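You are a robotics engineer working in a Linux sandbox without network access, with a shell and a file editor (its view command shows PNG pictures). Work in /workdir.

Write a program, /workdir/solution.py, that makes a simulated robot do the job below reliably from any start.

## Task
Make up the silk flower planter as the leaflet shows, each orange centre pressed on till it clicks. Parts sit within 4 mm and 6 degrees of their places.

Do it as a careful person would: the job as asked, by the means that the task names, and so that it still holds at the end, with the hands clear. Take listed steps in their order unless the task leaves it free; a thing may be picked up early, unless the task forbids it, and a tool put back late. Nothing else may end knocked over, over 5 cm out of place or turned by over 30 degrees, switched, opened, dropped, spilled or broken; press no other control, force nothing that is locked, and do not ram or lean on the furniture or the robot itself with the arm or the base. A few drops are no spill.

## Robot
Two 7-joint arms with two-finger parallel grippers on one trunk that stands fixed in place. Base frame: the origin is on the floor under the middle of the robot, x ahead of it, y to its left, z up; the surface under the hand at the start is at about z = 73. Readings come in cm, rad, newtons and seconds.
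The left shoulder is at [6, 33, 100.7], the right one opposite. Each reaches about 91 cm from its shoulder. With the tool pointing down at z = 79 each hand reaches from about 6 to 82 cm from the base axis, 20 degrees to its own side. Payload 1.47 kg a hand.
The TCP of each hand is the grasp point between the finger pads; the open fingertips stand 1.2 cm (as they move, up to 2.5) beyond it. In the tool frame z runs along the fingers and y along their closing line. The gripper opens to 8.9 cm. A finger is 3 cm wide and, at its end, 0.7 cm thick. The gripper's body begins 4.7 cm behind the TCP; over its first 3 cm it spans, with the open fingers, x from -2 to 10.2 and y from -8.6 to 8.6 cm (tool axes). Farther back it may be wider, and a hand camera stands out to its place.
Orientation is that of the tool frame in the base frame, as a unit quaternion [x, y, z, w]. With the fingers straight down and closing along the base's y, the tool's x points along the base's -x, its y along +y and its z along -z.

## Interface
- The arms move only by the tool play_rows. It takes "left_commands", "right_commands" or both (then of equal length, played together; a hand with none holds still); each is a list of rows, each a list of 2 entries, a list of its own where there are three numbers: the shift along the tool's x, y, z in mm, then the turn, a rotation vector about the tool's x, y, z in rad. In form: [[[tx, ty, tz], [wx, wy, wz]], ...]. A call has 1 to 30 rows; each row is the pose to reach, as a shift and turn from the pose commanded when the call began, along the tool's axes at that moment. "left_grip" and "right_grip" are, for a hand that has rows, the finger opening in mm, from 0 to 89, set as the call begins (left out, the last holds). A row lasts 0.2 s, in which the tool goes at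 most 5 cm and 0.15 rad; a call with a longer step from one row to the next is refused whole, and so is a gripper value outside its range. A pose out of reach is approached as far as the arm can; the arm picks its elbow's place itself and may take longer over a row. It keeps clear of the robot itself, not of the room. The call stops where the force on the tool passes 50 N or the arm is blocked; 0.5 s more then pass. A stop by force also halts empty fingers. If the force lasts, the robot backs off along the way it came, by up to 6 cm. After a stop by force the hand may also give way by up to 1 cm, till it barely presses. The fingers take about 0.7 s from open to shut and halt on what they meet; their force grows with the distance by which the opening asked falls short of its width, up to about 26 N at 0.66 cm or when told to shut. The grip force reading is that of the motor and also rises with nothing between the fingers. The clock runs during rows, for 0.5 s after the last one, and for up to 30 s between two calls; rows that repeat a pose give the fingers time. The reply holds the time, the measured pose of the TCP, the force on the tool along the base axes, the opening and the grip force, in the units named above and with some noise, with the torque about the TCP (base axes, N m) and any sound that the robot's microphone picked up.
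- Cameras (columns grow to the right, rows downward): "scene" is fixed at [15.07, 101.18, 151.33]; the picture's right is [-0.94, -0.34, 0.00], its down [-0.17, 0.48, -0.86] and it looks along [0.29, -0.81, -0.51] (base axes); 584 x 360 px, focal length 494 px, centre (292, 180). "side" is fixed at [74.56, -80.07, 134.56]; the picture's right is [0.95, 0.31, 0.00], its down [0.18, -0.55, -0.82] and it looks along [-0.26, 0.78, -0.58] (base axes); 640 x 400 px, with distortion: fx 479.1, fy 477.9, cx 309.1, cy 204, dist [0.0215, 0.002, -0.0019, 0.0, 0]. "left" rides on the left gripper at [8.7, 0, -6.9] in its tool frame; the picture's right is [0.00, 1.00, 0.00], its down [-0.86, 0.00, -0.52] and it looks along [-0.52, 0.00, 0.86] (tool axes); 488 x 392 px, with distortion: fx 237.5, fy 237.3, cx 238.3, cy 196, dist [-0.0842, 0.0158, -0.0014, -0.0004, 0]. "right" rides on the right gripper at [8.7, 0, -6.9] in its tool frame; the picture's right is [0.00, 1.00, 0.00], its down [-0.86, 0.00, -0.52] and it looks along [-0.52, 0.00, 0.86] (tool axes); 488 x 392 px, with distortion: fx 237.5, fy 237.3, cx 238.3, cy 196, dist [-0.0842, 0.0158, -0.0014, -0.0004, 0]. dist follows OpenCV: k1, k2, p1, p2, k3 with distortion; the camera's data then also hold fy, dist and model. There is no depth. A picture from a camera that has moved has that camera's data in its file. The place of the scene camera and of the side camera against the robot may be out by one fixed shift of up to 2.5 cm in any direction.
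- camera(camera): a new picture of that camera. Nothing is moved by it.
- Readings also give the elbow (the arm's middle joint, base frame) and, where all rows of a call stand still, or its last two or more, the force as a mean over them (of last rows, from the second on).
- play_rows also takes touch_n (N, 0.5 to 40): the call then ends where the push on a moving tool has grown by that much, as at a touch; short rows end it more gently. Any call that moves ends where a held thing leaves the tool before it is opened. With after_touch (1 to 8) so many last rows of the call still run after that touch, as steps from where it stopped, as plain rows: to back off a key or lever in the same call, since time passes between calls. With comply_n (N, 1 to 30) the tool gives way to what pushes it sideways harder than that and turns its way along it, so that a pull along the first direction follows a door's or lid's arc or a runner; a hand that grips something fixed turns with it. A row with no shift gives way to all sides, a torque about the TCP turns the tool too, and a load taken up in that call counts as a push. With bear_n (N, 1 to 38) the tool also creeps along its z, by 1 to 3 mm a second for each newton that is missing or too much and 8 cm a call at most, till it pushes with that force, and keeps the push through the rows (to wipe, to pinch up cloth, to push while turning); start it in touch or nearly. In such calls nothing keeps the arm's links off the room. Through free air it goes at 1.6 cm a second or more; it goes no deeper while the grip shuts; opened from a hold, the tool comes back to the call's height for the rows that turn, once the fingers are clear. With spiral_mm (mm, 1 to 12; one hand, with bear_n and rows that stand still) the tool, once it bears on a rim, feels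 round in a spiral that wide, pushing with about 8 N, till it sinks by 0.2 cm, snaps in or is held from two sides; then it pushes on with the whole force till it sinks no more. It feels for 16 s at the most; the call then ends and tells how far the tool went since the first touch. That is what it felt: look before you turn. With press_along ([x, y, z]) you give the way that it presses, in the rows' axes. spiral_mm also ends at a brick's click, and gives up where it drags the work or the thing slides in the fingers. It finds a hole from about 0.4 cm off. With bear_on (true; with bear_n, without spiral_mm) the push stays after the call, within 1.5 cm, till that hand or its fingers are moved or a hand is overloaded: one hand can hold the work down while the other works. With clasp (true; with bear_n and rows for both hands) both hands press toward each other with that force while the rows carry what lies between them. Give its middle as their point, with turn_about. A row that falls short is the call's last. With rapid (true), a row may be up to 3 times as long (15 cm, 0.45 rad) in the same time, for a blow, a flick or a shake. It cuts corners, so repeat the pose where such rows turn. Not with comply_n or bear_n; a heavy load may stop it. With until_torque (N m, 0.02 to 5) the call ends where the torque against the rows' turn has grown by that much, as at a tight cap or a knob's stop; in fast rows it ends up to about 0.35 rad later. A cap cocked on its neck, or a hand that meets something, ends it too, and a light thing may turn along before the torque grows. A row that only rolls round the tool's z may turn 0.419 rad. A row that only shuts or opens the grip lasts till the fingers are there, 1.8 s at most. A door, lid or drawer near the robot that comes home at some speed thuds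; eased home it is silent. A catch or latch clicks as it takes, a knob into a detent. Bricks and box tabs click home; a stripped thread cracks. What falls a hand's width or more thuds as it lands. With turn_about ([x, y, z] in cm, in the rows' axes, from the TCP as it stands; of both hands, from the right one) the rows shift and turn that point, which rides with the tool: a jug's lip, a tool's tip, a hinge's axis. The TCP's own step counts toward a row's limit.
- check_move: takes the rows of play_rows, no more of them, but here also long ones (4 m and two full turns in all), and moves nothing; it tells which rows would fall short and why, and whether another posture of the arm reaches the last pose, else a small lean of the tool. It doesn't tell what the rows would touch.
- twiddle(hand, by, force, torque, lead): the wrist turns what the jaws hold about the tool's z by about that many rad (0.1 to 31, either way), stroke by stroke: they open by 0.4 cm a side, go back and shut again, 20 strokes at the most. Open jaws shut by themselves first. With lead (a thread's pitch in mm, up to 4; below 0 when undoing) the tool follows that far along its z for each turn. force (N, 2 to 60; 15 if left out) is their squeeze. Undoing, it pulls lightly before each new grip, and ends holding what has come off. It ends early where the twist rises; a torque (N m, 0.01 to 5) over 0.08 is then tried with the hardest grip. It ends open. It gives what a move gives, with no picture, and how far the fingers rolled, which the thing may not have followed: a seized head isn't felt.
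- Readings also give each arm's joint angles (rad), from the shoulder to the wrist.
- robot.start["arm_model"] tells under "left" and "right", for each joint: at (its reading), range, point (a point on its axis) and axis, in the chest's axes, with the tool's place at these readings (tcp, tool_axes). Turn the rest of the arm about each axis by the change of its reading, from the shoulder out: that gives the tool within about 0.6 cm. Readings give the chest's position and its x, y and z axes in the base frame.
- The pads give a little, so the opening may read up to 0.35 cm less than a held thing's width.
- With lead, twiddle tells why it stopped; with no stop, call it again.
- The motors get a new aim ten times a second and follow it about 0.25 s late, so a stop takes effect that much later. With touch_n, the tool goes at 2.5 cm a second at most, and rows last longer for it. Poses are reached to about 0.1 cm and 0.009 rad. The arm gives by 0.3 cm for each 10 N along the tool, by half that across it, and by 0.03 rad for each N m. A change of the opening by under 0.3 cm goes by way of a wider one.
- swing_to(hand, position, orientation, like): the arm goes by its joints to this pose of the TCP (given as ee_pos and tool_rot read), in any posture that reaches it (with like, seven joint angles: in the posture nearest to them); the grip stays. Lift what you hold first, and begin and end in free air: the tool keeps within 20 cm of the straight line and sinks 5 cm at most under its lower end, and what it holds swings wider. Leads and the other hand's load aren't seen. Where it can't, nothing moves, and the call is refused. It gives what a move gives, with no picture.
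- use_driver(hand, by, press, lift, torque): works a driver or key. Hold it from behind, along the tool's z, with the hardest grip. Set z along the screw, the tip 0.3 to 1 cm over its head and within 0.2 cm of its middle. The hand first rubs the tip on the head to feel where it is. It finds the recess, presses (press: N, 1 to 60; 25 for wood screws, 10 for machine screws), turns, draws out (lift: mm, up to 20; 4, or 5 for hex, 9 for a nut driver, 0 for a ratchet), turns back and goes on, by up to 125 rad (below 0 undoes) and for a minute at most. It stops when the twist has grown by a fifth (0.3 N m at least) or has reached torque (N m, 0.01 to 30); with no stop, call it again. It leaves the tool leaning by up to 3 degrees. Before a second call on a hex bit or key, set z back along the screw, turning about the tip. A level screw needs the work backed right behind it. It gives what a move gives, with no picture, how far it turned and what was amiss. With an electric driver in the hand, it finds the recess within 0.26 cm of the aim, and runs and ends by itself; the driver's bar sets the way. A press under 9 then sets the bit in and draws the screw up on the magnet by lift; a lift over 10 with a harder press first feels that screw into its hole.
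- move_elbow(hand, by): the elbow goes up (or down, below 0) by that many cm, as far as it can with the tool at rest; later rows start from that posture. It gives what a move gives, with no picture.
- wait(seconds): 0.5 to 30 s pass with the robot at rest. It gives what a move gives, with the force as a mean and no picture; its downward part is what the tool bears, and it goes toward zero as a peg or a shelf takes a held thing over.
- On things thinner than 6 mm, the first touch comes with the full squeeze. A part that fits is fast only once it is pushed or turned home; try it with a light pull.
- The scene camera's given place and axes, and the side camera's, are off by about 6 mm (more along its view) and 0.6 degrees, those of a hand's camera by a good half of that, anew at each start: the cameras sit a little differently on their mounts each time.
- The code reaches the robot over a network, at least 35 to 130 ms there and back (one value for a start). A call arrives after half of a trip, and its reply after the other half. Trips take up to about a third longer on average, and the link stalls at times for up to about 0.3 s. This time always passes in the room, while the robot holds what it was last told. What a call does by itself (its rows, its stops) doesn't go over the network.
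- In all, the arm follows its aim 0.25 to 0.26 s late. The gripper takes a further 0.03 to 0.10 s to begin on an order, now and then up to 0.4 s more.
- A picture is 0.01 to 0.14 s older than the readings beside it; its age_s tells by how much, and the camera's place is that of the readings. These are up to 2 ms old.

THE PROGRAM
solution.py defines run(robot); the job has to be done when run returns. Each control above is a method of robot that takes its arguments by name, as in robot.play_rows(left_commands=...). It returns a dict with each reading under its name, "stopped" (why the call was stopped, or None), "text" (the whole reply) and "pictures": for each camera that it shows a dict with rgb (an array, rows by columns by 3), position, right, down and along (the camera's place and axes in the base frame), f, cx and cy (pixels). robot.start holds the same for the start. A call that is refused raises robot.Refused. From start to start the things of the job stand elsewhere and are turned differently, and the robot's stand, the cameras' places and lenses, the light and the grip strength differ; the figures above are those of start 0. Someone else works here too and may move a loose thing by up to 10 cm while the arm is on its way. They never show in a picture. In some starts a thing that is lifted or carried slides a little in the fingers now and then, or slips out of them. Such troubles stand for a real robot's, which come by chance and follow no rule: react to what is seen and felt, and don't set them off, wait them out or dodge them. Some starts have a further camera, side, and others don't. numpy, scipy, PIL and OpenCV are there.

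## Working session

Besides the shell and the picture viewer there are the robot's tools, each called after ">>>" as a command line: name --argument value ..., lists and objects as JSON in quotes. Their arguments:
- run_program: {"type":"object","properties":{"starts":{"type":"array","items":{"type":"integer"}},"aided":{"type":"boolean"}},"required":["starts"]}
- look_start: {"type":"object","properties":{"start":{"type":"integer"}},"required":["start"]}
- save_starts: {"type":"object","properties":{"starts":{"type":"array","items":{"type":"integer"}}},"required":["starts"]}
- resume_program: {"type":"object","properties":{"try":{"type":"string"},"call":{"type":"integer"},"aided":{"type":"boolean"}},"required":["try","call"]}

Start 0 reads:
time: 0.0
left_ee_pos: [44.36, 13.24, 102.68]
left_tool_rot: [0.0, 1.0, 0.0, 0.0]
left_ft_force: [0.6, 0.0, 0.1]
left_moment: [0.0, -0.01, 0.0]
left_grip_width: 8.87
left_gripper_force: 0.1
left_joint angles: [0.831, -0.168, -0.33, 2.04, -0.056, 1.262, -2.618]
left_elbow: [7.23, 34.16, 130.34]
right_ee_pos: [46.27, -24.13, 99.15]
right_tool_rot: [0.001, 1.0, 0.0, 0.0]
right_ft_force: [-0.2, -0.8, -0.7]
right_moment: [0.0, 0.01, -0.01]
right_grip_width: 8.9
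right_gripper_force: 0.1
right_joint angles: [1.705, -0.775, -1.162, 2.138, -0.707, 1.421, -2.335]
right_elbow: [13.37, -51.17, 123.26]
chest position: [0.0, 0.01, 100.7]
chest axes: [[1.0, -0.0002, 0.0], [0.0002, 1.0, 0.0], [0.0, 0.0, 1.0]]
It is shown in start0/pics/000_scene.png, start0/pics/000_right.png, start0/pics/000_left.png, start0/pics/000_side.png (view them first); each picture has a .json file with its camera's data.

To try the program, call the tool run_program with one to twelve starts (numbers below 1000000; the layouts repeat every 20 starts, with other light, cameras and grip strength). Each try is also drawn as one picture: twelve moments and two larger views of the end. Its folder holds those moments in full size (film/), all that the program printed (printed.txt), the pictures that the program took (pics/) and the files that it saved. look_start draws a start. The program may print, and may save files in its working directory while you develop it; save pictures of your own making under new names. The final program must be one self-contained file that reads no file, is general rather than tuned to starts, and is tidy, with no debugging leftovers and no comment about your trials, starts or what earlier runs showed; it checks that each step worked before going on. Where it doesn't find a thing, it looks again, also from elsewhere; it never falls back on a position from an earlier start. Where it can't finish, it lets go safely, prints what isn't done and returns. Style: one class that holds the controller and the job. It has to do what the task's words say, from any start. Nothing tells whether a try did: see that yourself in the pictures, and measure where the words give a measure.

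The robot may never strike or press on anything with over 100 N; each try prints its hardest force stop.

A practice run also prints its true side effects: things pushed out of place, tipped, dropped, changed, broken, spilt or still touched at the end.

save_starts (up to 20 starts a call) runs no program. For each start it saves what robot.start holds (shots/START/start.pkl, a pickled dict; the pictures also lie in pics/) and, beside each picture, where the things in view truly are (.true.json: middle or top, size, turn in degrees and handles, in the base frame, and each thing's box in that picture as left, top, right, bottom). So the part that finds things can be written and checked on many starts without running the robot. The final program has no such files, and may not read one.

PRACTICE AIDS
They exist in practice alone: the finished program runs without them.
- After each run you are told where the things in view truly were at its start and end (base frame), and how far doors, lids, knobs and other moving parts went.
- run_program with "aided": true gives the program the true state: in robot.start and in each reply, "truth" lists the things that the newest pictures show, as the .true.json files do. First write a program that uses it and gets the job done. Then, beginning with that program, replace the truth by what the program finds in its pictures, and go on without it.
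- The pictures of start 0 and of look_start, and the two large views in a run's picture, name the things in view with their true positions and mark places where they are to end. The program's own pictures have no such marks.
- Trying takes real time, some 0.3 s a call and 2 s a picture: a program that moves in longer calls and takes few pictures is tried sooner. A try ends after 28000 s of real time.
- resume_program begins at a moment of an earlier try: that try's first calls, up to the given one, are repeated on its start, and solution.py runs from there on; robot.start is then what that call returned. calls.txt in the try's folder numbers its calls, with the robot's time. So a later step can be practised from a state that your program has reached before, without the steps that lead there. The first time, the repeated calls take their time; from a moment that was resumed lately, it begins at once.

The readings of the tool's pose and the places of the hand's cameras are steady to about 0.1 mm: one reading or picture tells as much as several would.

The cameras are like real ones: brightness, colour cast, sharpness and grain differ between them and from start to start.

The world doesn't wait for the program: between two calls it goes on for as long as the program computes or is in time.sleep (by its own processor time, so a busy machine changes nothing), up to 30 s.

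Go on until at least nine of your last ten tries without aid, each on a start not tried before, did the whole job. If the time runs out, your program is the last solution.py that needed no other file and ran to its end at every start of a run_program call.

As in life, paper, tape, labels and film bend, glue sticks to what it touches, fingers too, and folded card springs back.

```bash
cd /workdir; ls -laR . | head -50; for f in start0/pics/*.json; do echo $f; cat $f; echo; done; nproc; free -g; python3 -c "import cv2, scipy, numpy; print(cv2.__version__, scipy.__version__, numpy.__version__)"
```

```text
.:
total 16
drwxr-xr-x  4 agent agent 4096 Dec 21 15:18 .
drwxr-xr-x 22 root  root  4096 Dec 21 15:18 ..
drwxr-xr-x  2 agent agent 4096 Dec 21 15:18 pics
drwxr-xr-x  3 agent agent 4096 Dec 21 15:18 start0

./pics:
total 8
drwxr-xr-x 2 agent agent 4096 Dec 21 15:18 .
drwxr-xr-x 4 agent agent 4096 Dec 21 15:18 ..

./start0:
total 12
drwxr-xr-x 3 agent agent 4096 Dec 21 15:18 .
drwxr-xr-x 4 agent agent 4096 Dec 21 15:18 ..
drwxr-xr-x 2 agent agent 4096 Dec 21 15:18 pics

./start0/pics:
total 1216
drwxr-xr-x 2 agent agent   4096 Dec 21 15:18 .
drwxr-xr-x 3 agent agent   4096 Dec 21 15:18 ..
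-rw-r--r-- 1 agent agent    269 Jan  1  1970 000_left.json
-rw-r--r-- 1 agent agent 258747 Jan  1  1970 000_left.png
-rw-r--r-- 1 agent agent    274 Jan  1  1970 000_right.json
-rw-r--r-- 1 agent agent 260402 Jan  1  1970 000_right.png
-rw-r--r-- 1 agent agent    198 Jan  1  1970 000_scene.json
-rw-r--r-- 1 agent agent 313959 Jan  1  1970 000_scene.png
-rw-r--r-- 1 agent agent    270 Jan  1  1970 000_side.json
-rw-r--r-- 1 agent agent 380855 Jan  1  1970 000_side.png
start0/pics/000_left.json
{"position": [35.59, 13.2, 109.5], "right": [-0.0003, 1.0, 0.0004], "down": [0.8562, -0.0, 0.5167], "along": [0.5167, 0.0005, -0.8562], "f": 237.5, "cx": 238.3, "cy": 196.0, "fy": 237.3, "dist": [-0.0842, 0.0158, -0.0014, -0.0004, 0], "model": "radial", "age_s": 0.045}
start0/pics/000_right.json
{"position": [37.62, -24.08, 105.97], "right": [0.0004, 1.0, 0.0007], "down": [0.8559, -0.0007, 0.5171], "along": [0.5171, 0.0004, -0.8559], "f": 237.5, "cx": 238.3, "cy": 196.0, "fy": 237.3, "dist": [-0.0842, 0.0158, -0.0014, -0.0004, 0], "model": "radial", "age_s": 0.042}
start0/pics/000_scene.json
{"position": [15.07, 101.18, 151.33], "right": [-0.9407, -0.3392, 0.0], "down": [-0.1731, 0.4803, -0.8599], "along": [0.2916, -0.8089, -0.5105], "f": 494.5, "cx": 292.0, "cy": 180.0, "age_s": 0.073}
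start0/pics/000_side.json
{"position": [74.56, -80.07, 134.56], "right": [0.9499, 0.3127, 0.0], "down": [0.1803, -0.5476, -0.8171], "along": [-0.2555, 0.7761, -0.5765], "f": 479.1, "cx": 309.1, "cy": 204.0, "fy": 477.9, "dist": [0.0215, 0.002, -0.0019, 0.0, 0], "model": "radial", "age_s": 0.107}
2
               total        used        free      shared  buff/cache   available
Mem:               3           0           3           0           0           3
Swap:              0           0           0
4.12.0 1.16.1 2.3.5
```

View /workdir/start0/pics/000_scene.png

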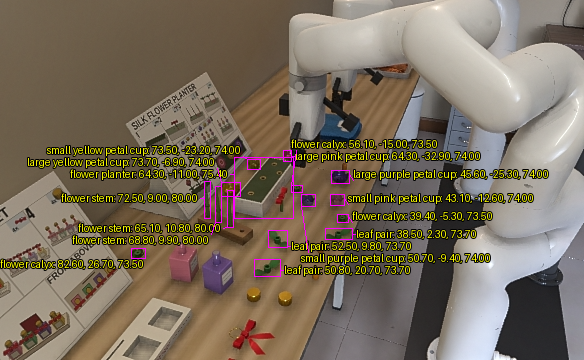

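View /workdir/start0/pics/000_right.png

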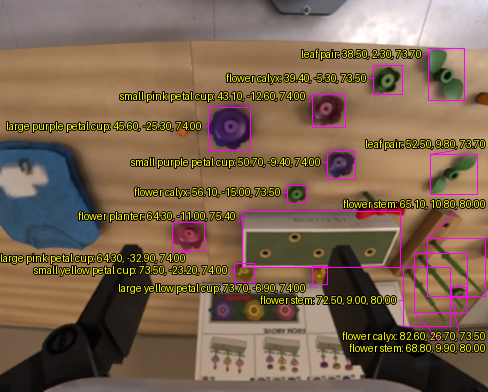

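View /workdir/start0/pics/000_left.png

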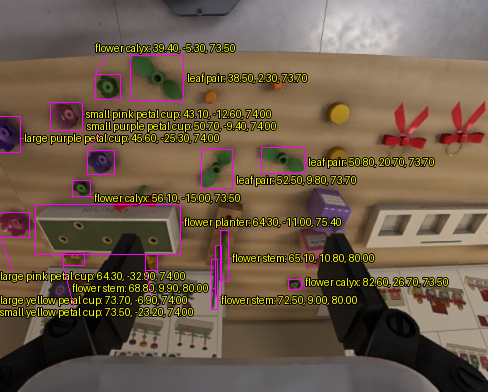

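View /workdir/start0/pics/000_side.png

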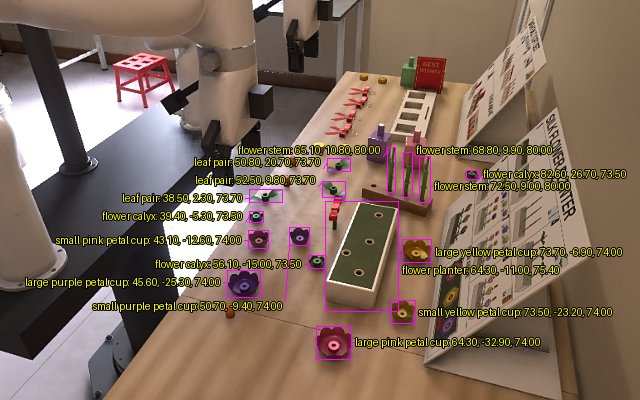

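>>> save_starts --starts '[0,1,2,3,4,5,6,7,8,9,10,11,12,13,14,15,16,17,18,19]'

```text
shots/0: start.pkl, pics/000_scene.true.json, pics/000_right.true.json, pics/000_left.true.json, pics/000_side.true.json
shots/1: start.pkl, pics/000_scene.true.json, pics/000_right.true.json, pics/000_left.true.json, pics/000_side.true.json
shots/2: start.pkl, pics/000_scene.true.json, pics/000_right.true.json, pics/000_left.true.json, pics/000_side.true.json
shots/3: start.pkl, pics/000_scene.true.json, pics/000_right.true.json, pics/000_left.true.json, pics/000_side.true.json
shots/4: start.pkl, pics/000_scene.true.json, pics/000_right.true.json, pics/000_left.true.json, pics/000_side.true.json
shots/5: start.pkl, pics/000_scene.true.json, pics/000_right.true.json, pics/000_left.true.json, pics/000_side.true.json
shots/6: start.pkl, pics/000_scene.true.json, pics/000_right.true.json, pics/000_left.true.json, pics/000_side.true.json
shots/7: start.pkl, pics/000_scene.true.json, pics/000_right.true.json, pics/000_left.true.json, pics/000_side.true.json
shots/8: start.pkl, pics/000_scene.true.json, pics/000_right.true.json, pics/000_left.true.json, pics/000_side.true.json
shots/9: start.pkl, pics/000_scene.true.json, pics/000_right.true.json, pics/000_left.true.json, pics/000_side.true.json
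shots/10: start.pkl, pics/000_scene.true.json, pics/000_right.true.json, pics/000_left.true.json, pics/000_side.true.json
shots/11: start.pkl, pics/000_scene.true.json, pics/000_right.true.json, pics/000_left.true.json, pics/000_side.true.json
shots/12: start.pkl, pics/000_scene.true.json, pics/000_right.true.json, pics/000_left.true.json, pics/000_side.true.json
shots/13: start.pkl, pics/000_scene.true.json, pics/000_right.true.json, pics/000_left.true.json, pics/000_side.true.json
shots/14: start.pkl, pics/000_scene.true.json, pics/000_right.true.json, pics/000_left.true.json, pics/000_side.true.json
shots/15: start.pkl, pics/000_scene.true.json, pics/000_right.true.json, pics/000_left.true.json, pics/000_side.true.json
shots/16: start.pkl, pics/000_scene.true.json, pics/000_right.true.json, pics/000_left.true.json, pics/000_side.true.json
shots/17: start.pkl, pics/000_scene.true.json, pics/000_right.true.json, pics/000_left.true.json, pics/000_side.true.json
shots/18: start.pkl, pics/000_scene.true.json, pics/000_right.true.json, pics/000_left.true.json, pics/000_side.true.json
shots/19: start.pkl, pics/000_scene.true.json, pics/000_right.true.json, pics/000_left.true.json, pics/000_side.true.json
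```

```bash
cd /workdir; ls -R shots/0; python3 -c "
import pickle, json, numpy as np
d=pickle.load(open('shots/0/start.pkl','rb'))
for k,v in d.items():
    if k=='pictures':
        for c,p in v.items():
            print(c,{kk:(vv if kk!='rgb' else vv.shape) for kk,vv in p.items()})
    else: print(k,':',v)
"; cat shots/0/pics/000_side.true.json; pip list 2>/dev/null; which gcc g++ cc clang
```

```text
shots/0:
pics
start.pkl

shots/0/pics:
000_left.json
000_left.png
000_left.true.json
000_right.json
000_right.png
000_right.true.json
000_scene.json
000_scene.png
000_scene.true.json
000_side.json
000_side.png
000_side.true.json
stopped : None
text : time: 0.0
left_ee_pos: [44.36, 13.24, 102.68]
left_tool_rot: [0.0, 1.0, 0.0, 0.0]
left_ft_force: [0.6, 0.0, 0.1]
left_moment: [0.0, -0.01, 0.0]
left_grip_width: 8.87
left_gripper_force: 0.1
left_joint angles: [0.831, -0.168, -0.33, 2.04, -0.056, 1.262, -2.618]
left_elbow: [7.23, 34.16, 130.34]
right_ee_pos: [46.27, -24.13, 99.15]
right_tool_rot: [0.001, 1.0, 0.0, 0.0]
right_ft_force: [-0.2, -0.8, -0.7]
right_moment: [0.0, 0.01, -0.01]
right_grip_width: 8.9
right_gripper_force: 0.1
right_joint angles: [1.705, -0.775, -1.162, 2.138, -0.707, 1.421, -2.335]
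right_elbow: [13.37, -51.17, 123.26]
chest position: [0.0, 0.01, 100.7]
chest axes: [[1.0, -0.0002, 0.0], [0.0002, 1.0, 0.0], [0.0, 0.0, 1.0]]
time : 0.0
left_ee_pos : [44.36, 13.24, 102.68]
left_tool_rot : [0.0, 1.0, 0.0, 0.0]
left_ft_force : [0.6, 0.0, 0.1]
left_moment : [0.0, -0.01, 0.0]
left_grip_width : 8.87
left_gripper_force : 0.1
left_joint angles : [0.831, -0.168, -0.33, 2.04, -0.056, 1.262, -2.618]
left_elbow : [7.23, 34.16, 130.34]
right_ee_pos : [46.27, -24.13, 99.15]
right_tool_rot : [0.001, 1.0, 0.0, 0.0]
right_ft_force : [-0.2, -0.8, -0.7]
right_moment : [0.0, 0.01, -0.01]
right_grip_width : 8.9
right_gripper_force : 0.1
right_joint angles : [1.705, -0.775, -1.162, 2.138, -0.707, 1.421, -2.335]
right_elbow : [13.37, -51.17, 123.26]
chest position : [0.0, 0.01, 100.7]
chest axes : [[1.0, -0.0002, 0.0], [0.0002, 1.0, 0.0], [0.0, 0.0, 1.0]]
scene {'position': array([ 15.07, 101.18, 151.33]), 'right': array([-0.9407, -0.3392,  0.    ]), 'down': array([-0.1731,  0.4803, -0.8599]), 'along': array([ 0.2916, -0.8089, -0.5105]), 'f': 494.5, 'cx': 292.0, 'cy': 180.0, 'age_s': 0.073, 'rgb': (360, 584, 3)}
right {'position': array([ 37.62, -24.08, 105.97]), 'right': array([4.e-04, 1.e+00, 7.e-04]), 'down': array([ 8.559e-01, -7.000e-04,  5.171e-01]), 'along': array([ 5.171e-01,  4.000e-04, -8.559e-01]), 'f': 237.5, 'cx': 238.3, 'cy': 196.0, 'fy': 237.3, 'dist': array([-0.0842,  0.0158, -0.0014, -0.0004,  0.    ]), 'model': 'radial', 'age_s': 0.042, 'rgb': (392, 488, 3)}
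left {'position': array([ 35.59,  13.2 , 109.5 ]), 'right': array([-3.e-04,  1.e+00,  4.e-04]), 'down': array([ 0.8562, -0.    ,  0.5167]), 'along': array([ 5.167e-01,  5.000e-04, -8.562e-01]), 'f': 237.5, 'cx': 238.3, 'cy': 196.0, 'fy': 237.3, 'dist': array([-0.0842,  0.0158, -0.0014, -0.0004,  0.    ]), 'model': 'radial', 'age_s': 0.045, 'rgb': (392, 488, 3)}
side {'position': array([ 74.56, -80.07, 134.56]), 'right': array([0.9499, 0.3127, 0.    ]), 'down': array([ 0.1803, -0.5476, -0.8171]), 'along': array([-0.2555,  0.7761, -0.5765]), 'f': 479.1, 'cx': 309.1, 'cy': 204.0, 'fy': 477.9, 'dist': array([ 0.0215,  0.002 , -0.0019,  0.    ,  0.    ]), 'model': 'radial', 'age_s': 0.107, 'rgb': (400, 640, 3)}
arm_model : {'left': {'at': [0.83113, -0.1679, -0.32952, 2.03959, -0.05637, 1.26187, -2.61869], 'range': [[-3.05433, 3.05433], [-2.02458, 2.05949], [-3.05433, 3.05433], [-0.05236, 3.15905], [-3.05433, 3.05433], [-1.65806, 3.10669], [-3.05433, 3.05433]], 'point': [[6.0, 33.0, 0.0], [6.0, 33.0, 0.0], [2.7, 36.62, 28.89], [7.26, 34.14, 29.72], [37.78, 17.05, 26.67], [37.78, 17.05, 26.67], [44.36, 13.25, 16.96]], 'axis': [[0.0, 0.0, -1.0], [0.7387, 0.674, 0.0], [0.1127, -0.1235, -0.9859], [0.4839, 0.8734, -0.0541], [-0.8251, 0.476, 0.3043], [0.4996, 0.8663, -0.0004], [0.0004, 0.0002, 1.0]], 'slides': [False, False, False, False, False, False, False], 'tcp': [44.35, 13.24, 1.98], 'tool_axes': [[-1.0, 0.0001, 0.0004], [0.0001, 1.0, -0.0002], [-0.0004, -0.0002, -1.0]]}, 'right': {'at': [1.70536, -0.77545, -1.16221, 2.13785, -0.70703, 1.42122, -2.33473], 'range': [[-3.05433, 3.05433], [-2.02458, 2.05949], [-3.05433, 3.05433], [-0.05236, 3.15905], [-3.05433, 3.05433], [-1.65806, 3.10669], [-3.05433, 3.05433]], 'point': [[6.0, -33.0, 0.0], [6.0, -33.0, 0.0], [8.75, -53.33, 20.92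], [13.32, -51.2, 22.38], [41.01, -29.61, 23.11], [41.01, -29.61, 23.11], [46.27, -24.13, 13.41]], 'axis': [[0.0, 0.0, 1.0], [-0.991, -0.1341, 0.0], [0.0939, -0.6937, 0.7141], [-0.4816, 0.5961, 0.6424], [0.6845, 0.7136, -0.149], [-0.7217, 0.6922, 0.0], [0.0, 0.0, -1.0]], 'slides': [False, False, False, False, False, False, False], 'tcp': [46.27, -24.13, -1.57], 'tool_axes': [[-1.0, 0.0007, 0.0], [0.0007, 1.0, 0.0], [0.0, 0.0, -1.0]]}}
{"time_s": 0.0, "things": [{"name": "flower planter", "centre": [64.3, -11.0, 75.4], "size": [25.0, 8.4, 4.8], "yaw": -90.0, "tilt": 0, "foot_top_z": [73.0, 77.8], "box": [325, 201, 398, 311]}, {"name": "flower stem", "centre": [65.1, 10.8, 80.0], "size": [1.5, 1.5, 13.0], "yaw": -103.0, "tilt": 0, "foot_top_z": [73.5, 86.5], "box": [387, 147, 395, 192]}, {"name": "leaf pair", "centre": [38.5, 2.3, 73.7], "size": [8.4, 2.4, 1.4], "yaw": 48.0, "tilt": 0, "foot_top_z": [73.0, 74.4], "box": [249, 189, 282, 202]}, {"name": "flower calyx", "centre": [82.6, 26.7, 73.5], "size": [3.3, 3.3, 1.1], "yaw": -160.0, "tilt": 0, "foot_top_z": [73.0, 74.1], "box": [466, 170, 479, 179]}, {"name": "large pink petal cup", "centre": [64.3, -32.9, 74.0], "size": [5.8, 5.8, 2.1], "yaw": -119.0, "tilt": 0, "foot_top_z": [73.0, 75.1], "box": [316, 326, 351, 359]}, {"name": "small pink petal cup", "centre": [43.1, -12.6, 74.0], "size": [4.1, 4.1, 2.1], "yaw": 20.0, "tilt": 0, "foot_top_z": [73.0, 75.1], "box": [248, 230, 268, 248]}, {"name": "flower stem", "centre": [68.8, 9.9, 80.0], "size": [1.5, 1.5, 13.0], "yaw": -103.0, "tilt": 0, "foot_top_z": [73.5, 86.5], "box": [403, 152, 412, 197]}, {"name": "leaf pair", "centre": [52.5, 9.8, 73.7], "size": [8.4, 2.4, 1.4], "yaw": 144.0, "tilt": 0, "foot_top_z": [73.0, 74.4], "box": [322, 181, 345, 197]}, {"name": "flower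 calyx", "centre": [39.4, -5.3, 73.5], "size": [3.3, 3.3, 1.1], "yaw": -103.0, "tilt": 0, "foot_top_z": [73.0, 74.1], "box": [249, 211, 263, 222]}, {"name": "large yellow petal cup", "centre": [73.7, -6.9, 74.0], "size": [5.8, 5.8, 2.1], "yaw": -178.0, "tilt": 0, "foot_top_z": [73.0, 75.1], "box": [402, 239, 431, 262]}, {"name": "small yellow petal cup", "centre": [73.5, -23.2, 74.0], "size": [4.1, 4.1, 2.1], "yaw": -142.0, "tilt": 0, "foot_top_z": [73.0, 75.1], "box": [391, 300, 415, 323]}, {"name": "flower stem", "centre": [72.5, 9.0, 80.0], "size": [1.5, 1.5, 13.0], "yaw": -103.0, "tilt": 0, "foot_top_z": [73.5, 86.5], "box": [419, 156, 430, 202]}, {"name": "leaf pair", "centre": [50.8, 20.7, 73.7], "size": [8.4, 2.4, 1.4], "yaw": 64.0, "tilt": 0, "foot_top_z": [73.0, 74.4], "box": [327, 158, 350, 171]}, {"name": "flower calyx", "centre": [56.1, -15.0, 73.5], "size": [3.3, 3.3, 1.1], "yaw": -87.0, "tilt": 0, "foot_top_z": [73.0, 74.1], "box": [308, 255, 325, 268]}, {"name": "large purple petal cup", "centre": [45.6, -25.3, 74.0], "size": [5.8, 5.8, 2.1], "yaw": 163.0, "tilt": 0, "foot_top_z": [73.0, 75.1], "box": [227, 270, 260, 297]}, {"name": "small purple petal cup", "centre": [50.7, -9.4, 74.0], "size": [4.1, 4.1, 2.1], "yaw": 170.0, "tilt": 0, "foot_top_z": [73.0, 75.1], "box": [289, 227, 309, 245]}]}which: no gcc in (/usr/local/sbin:/usr/local/bin:/usr/sbin:/usr/bin:/sbin:/bin)
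which: no g++ in (/usr/local/sbin:/usr/local/bin:/usr/sbin:/usr/bin:/sbin:/bin)
which: no cc in (/usr/local/sbin:/usr/local/bin:/usr/sbin:/usr/bin:/sbin:/bin)
which: no clang in (/usr/local/sbin:/usr/local/bin:/usr/sbin:/usr/bin:/sbin:/bin)
```

View /workdir/tmp/s0_side.png

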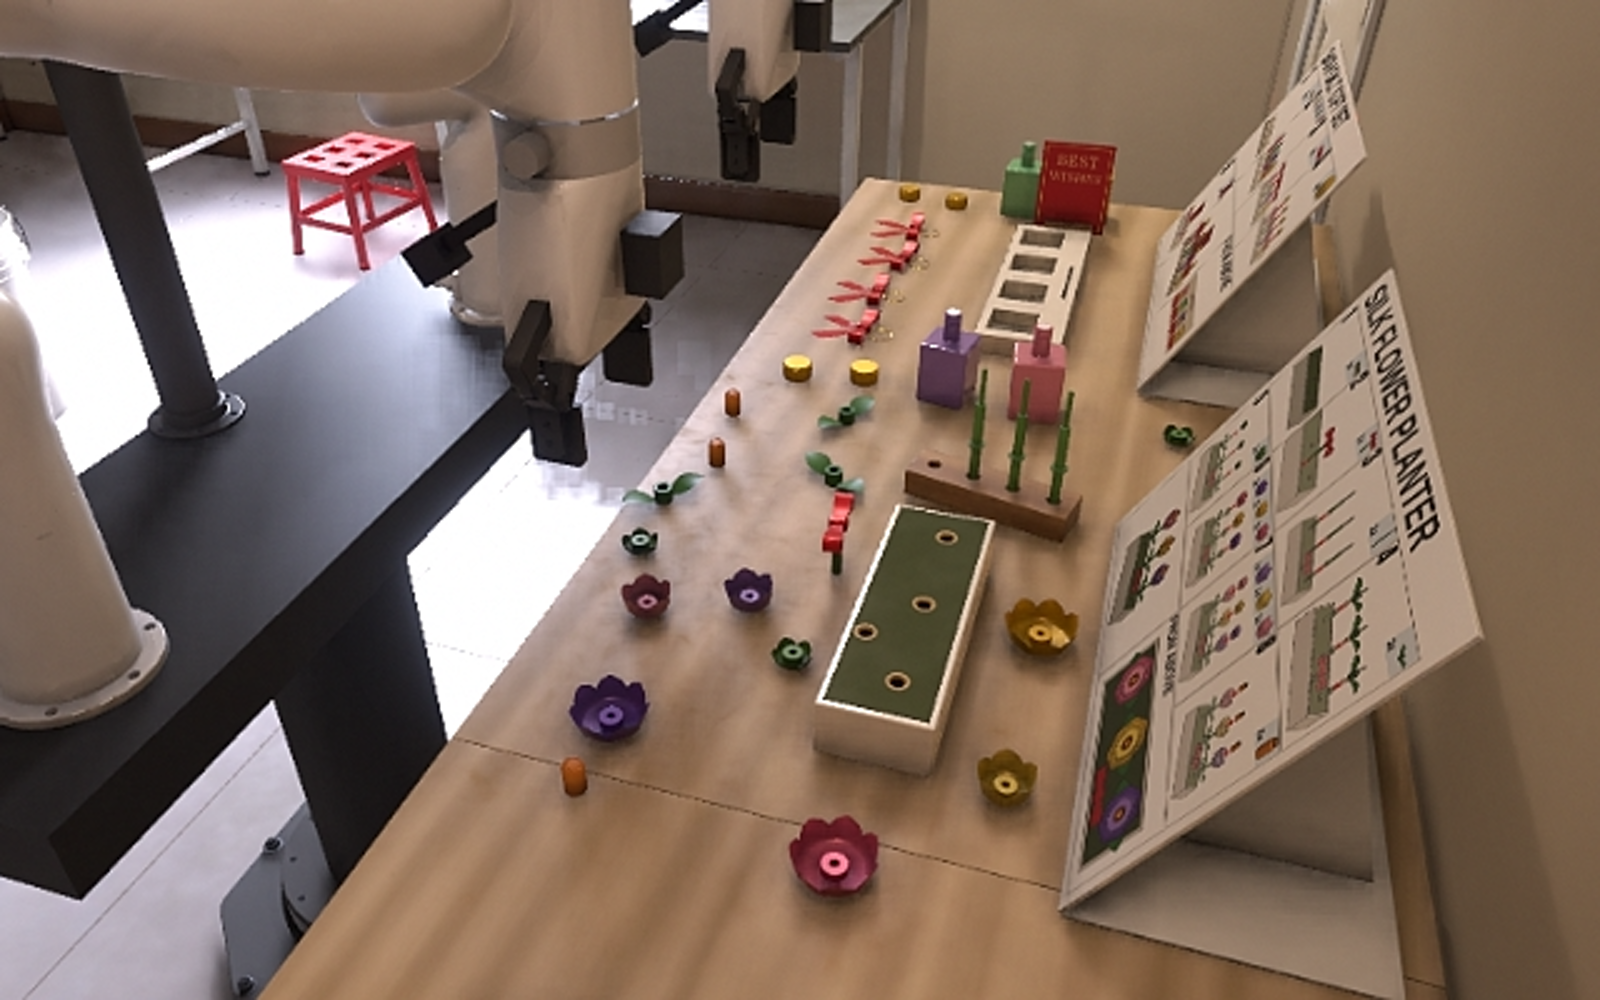

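View /workdir/tmp/s0_right.png

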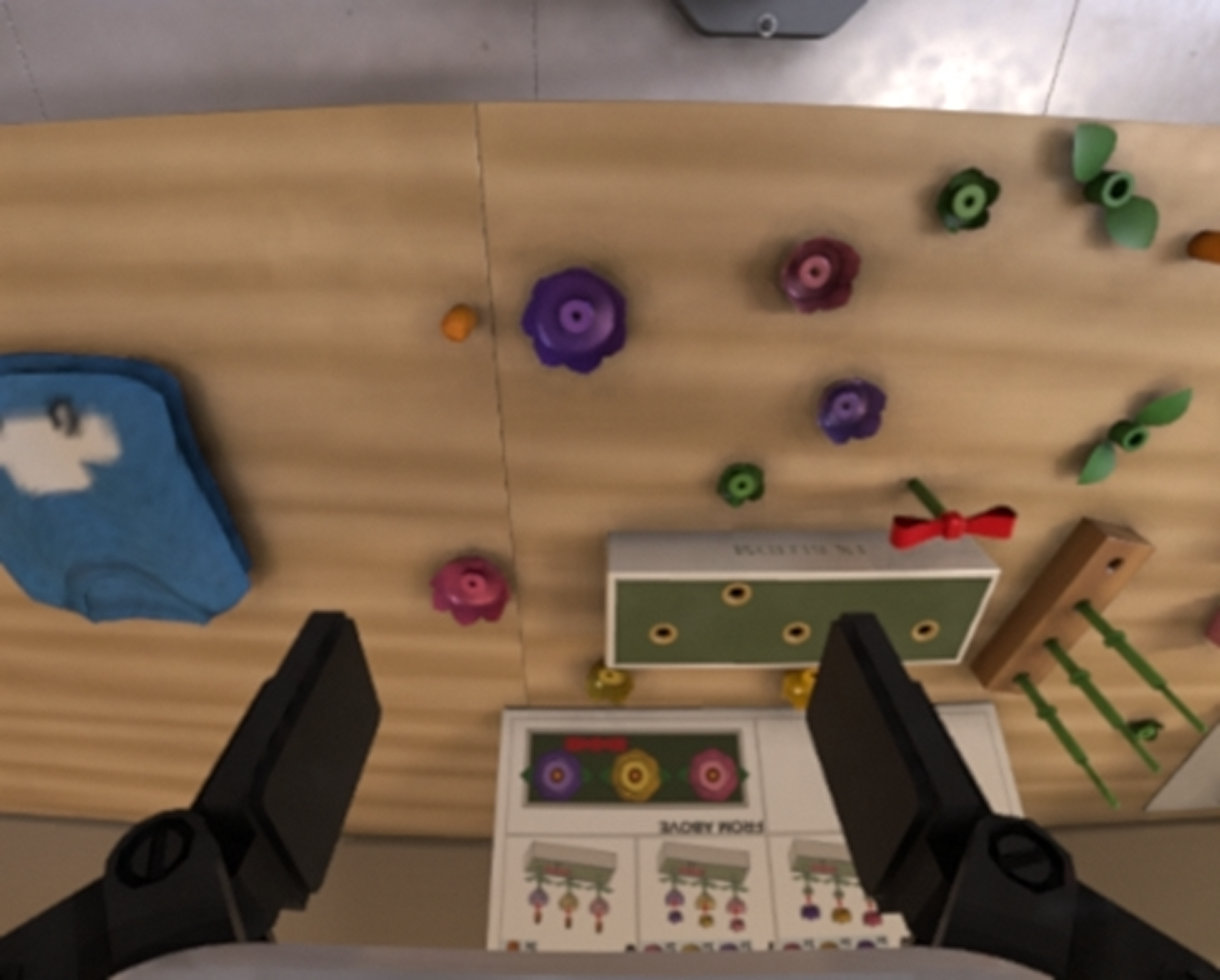

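View /workdir/tmp/s0_scene.png

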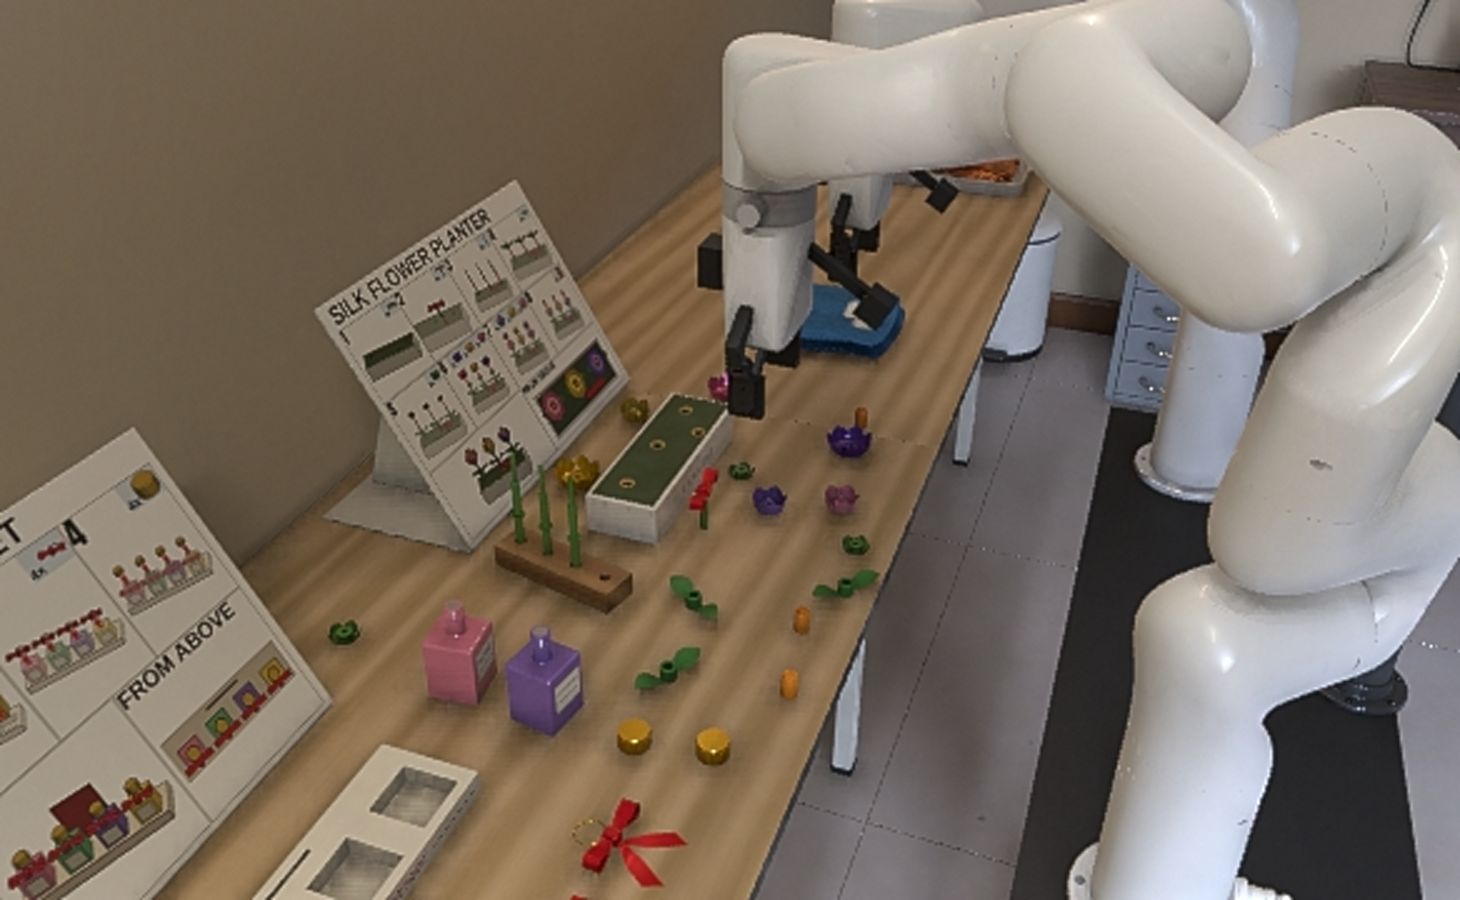

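```bash
cd /workdir; python3 -c "
import cv2, numpy as np
for g in range(5):
    ims=[]
    for s in range(g*4,g*4+4):
        im=cv2.imread(f'shots/{s}/pics/000_side.png')
        im=cv2.resize(im,(960,600),interpolation=cv2.INTER_CUBIC)
        cv2.putText(im,str(s),(10,30),0,1,(0,255,255),2)
        ims.append(im)
    cv2.imwrite(f'tmp/side_{g}.png',np.vstack([np.hstack(ims[:2]),np.hstack(ims[2:])]))
"
python3 -c "
import pickle,numpy as np
for s in range(20):
    d=pickle.load(open(f'shots/{s}/start.pkl','rb'))
    print(s,d['left_ee_pos'],d['right_ee_pos'],d['chest position'],{c:(p['rgb'].shape[:2],p['f']) for c,p in d['pictures'].items()})
"
```

```text
0 [44.36, 13.24, 102.68] [46.27, -24.13, 99.15] [0.0, 0.01, 100.7] {'scene': ((360, 584), 494.5), 'right': ((392, 488), 237.5), 'left': ((392, 488), 237.5), 'side': ((400, 640), 479.1)}
1 [44.78, 11.68, 98.8] [36.26, -14.83, 108.07] [-0.01, -0.01, 100.7] {'scene': ((360, 584), 494.5), 'right': ((392, 488), 237.5), 'left': ((392, 488), 237.5), 'side': ((400, 640), 471.8)}
2 [42.17, 19.03, 106.94] [51.93, -20.58, 99.11] [0.02, 0.0, 100.69] {'scene': ((360, 584), 443.0), 'right': ((392, 488), 237.5), 'left': ((392, 488), 237.5), 'side': ((400, 640), 391.7)}
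3 [54.55, 32.27, 102.95] [44.98, -10.97, 103.25] [-0.01, 0.02, 100.69] {'scene': ((360, 584), 394.4), 'right': ((392, 488), 237.5), 'left': ((392, 488), 237.5), 'side': ((400, 640), 540.9)}
4 [44.88, 24.86, 101.25] [44.17, -13.89, 105.21] [0.01, 0.0, 100.71] {'scene': ((360, 584), 402.6), 'right': ((392, 488), 237.5), 'left': ((392, 488), 237.5), 'side': ((400, 640), 540.9)}
5 [39.83, 23.59, 104.14] [42.03, -19.37, 104.77] [-0.01, 0.01, 100.7] {'scene': ((360, 584), 440.8), 'right': ((392, 488), 237.5), 'left': ((392, 488), 237.5), 'side': ((400, 640), 431.7)}
6 [45.59, 33.67, 99.02] [38.43, -7.52, 106.38] [-0.01, -0.0, 100.71] {'scene': ((360, 584), 490.6), 'right': ((392, 488), 237.5), 'left': ((392, 488), 237.5), 'side': ((400, 640), 502.1)}
7 [49.43, 26.7, 98.74] [38.12, -8.95, 107.3] [0.0, 0.01, 100.68] {'scene': ((360, 584), 421.3), 'right': ((392, 488), 237.5), 'left': ((392, 488), 237.5), 'side': ((400, 640), 540.9)}
8 [45.66, 7.58, 100.9] [37.82, -26.6, 108.79] [0.0, 0.02, 100.72] {'scene': ((360, 584), 476.0), 'right': ((392, 488), 237.5), 'left': ((392, 488), 237.5), 'side': ((400, 640), 540.9)}
9 [43.12, 16.81, 107.63] [42.91, -17.38, 107.93] [0.01, -0.0, 100.71] {'scene': ((360, 584), 494.5), 'right': ((392, 488), 237.5), 'left': ((392, 488), 237.5), 'side': ((400, 640), 489.8)}
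10 [44.41, 13.04, 99.77] [43.15, -24.41, 106.37] [-0.0, 0.0, 100.7] {'scene': ((360, 584), 411.2), 'right': ((392, 488), 237.5), 'left': ((392, 488), 237.5), 'side': ((400, 640), 540.9)}
11 [40.61, 42.49, 109.39] [39.01, -3.33, 105.87] [-0.02, -0.0, 100.69] {'scene': ((360, 584), 436.3), 'right': ((392, 488), 237.5), 'left': ((392, 488), 237.5), 'side': ((400, 640), 540.9)}
12 [45.14, 28.51, 102.51] [44.17, -13.9, 103.19] [0.01, -0.01, 100.7] {'scene': ((360, 584), 405.8), 'right': ((392, 488), 237.5), 'left': ((392, 488), 237.5), 'side': ((400, 640), 404.7)}
13 [44.46, 46.14, 101.91] [46.02, -4.96, 99.43] [0.01, -0.0, 100.71] {'scene': ((360, 584), 489.8), 'right': ((392, 488), 237.5), 'left': ((392, 488), 237.5), 'side': ((400, 640), 488.1)}
14 [36.09, 15.19, 109.28] [42.38, -18.58, 107.08] [-0.01, -0.0, 100.7] {'scene': ((360, 584), 460.4), 'right': ((392, 488), 237.5), 'left': ((392, 488), 237.5), 'side': ((400, 640), 452.8)}
15 [42.82, 17.5, 102.53] [43.62, -15.55, 105.28] [0.0, -0.01, 100.69] {'scene': ((360, 584), 494.5), 'right': ((392, 488), 237.5), 'left': ((392, 488), 237.5), 'side': ((400, 640), 540.9)}
16 [36.48, 14.28, 108.48] [37.27, -12.03, 107.31] [0.0, 0.01, 100.7] {'scene': ((360, 584), 494.5), 'right': ((392, 488), 237.5), 'left': ((392, 488), 237.5), 'side': ((400, 640), 419.2)}
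17 [42.24, 18.95, 107.65] [40.89, -21.66, 104.9] [0.0, -0.01, 100.71] {'scene': ((360, 584), 469.3), 'right': ((392, 488), 237.5), 'left': ((392, 488), 237.5), 'side': ((400, 640), 436.5)}
18 [44.69, 12.04, 101.43] [48.1, -26.87, 101.97] [0.0, -0.01, 100.7] {'scene': ((360, 584), 413.3), 'right': ((392, 488), 237.5), 'left': ((392, 488), 237.5), 'side': ((400, 640), 414.2)}
19 [42.12, 32.84, 100.69] [45.9, -6.12, 98.76] [-0.01, 0.0, 100.68] {'scene': ((360, 584), 379.5), 'right': ((392, 488), 237.5), 'left': ((392, 488), 237.5), 'side': ((400, 640), 540.9)}
```

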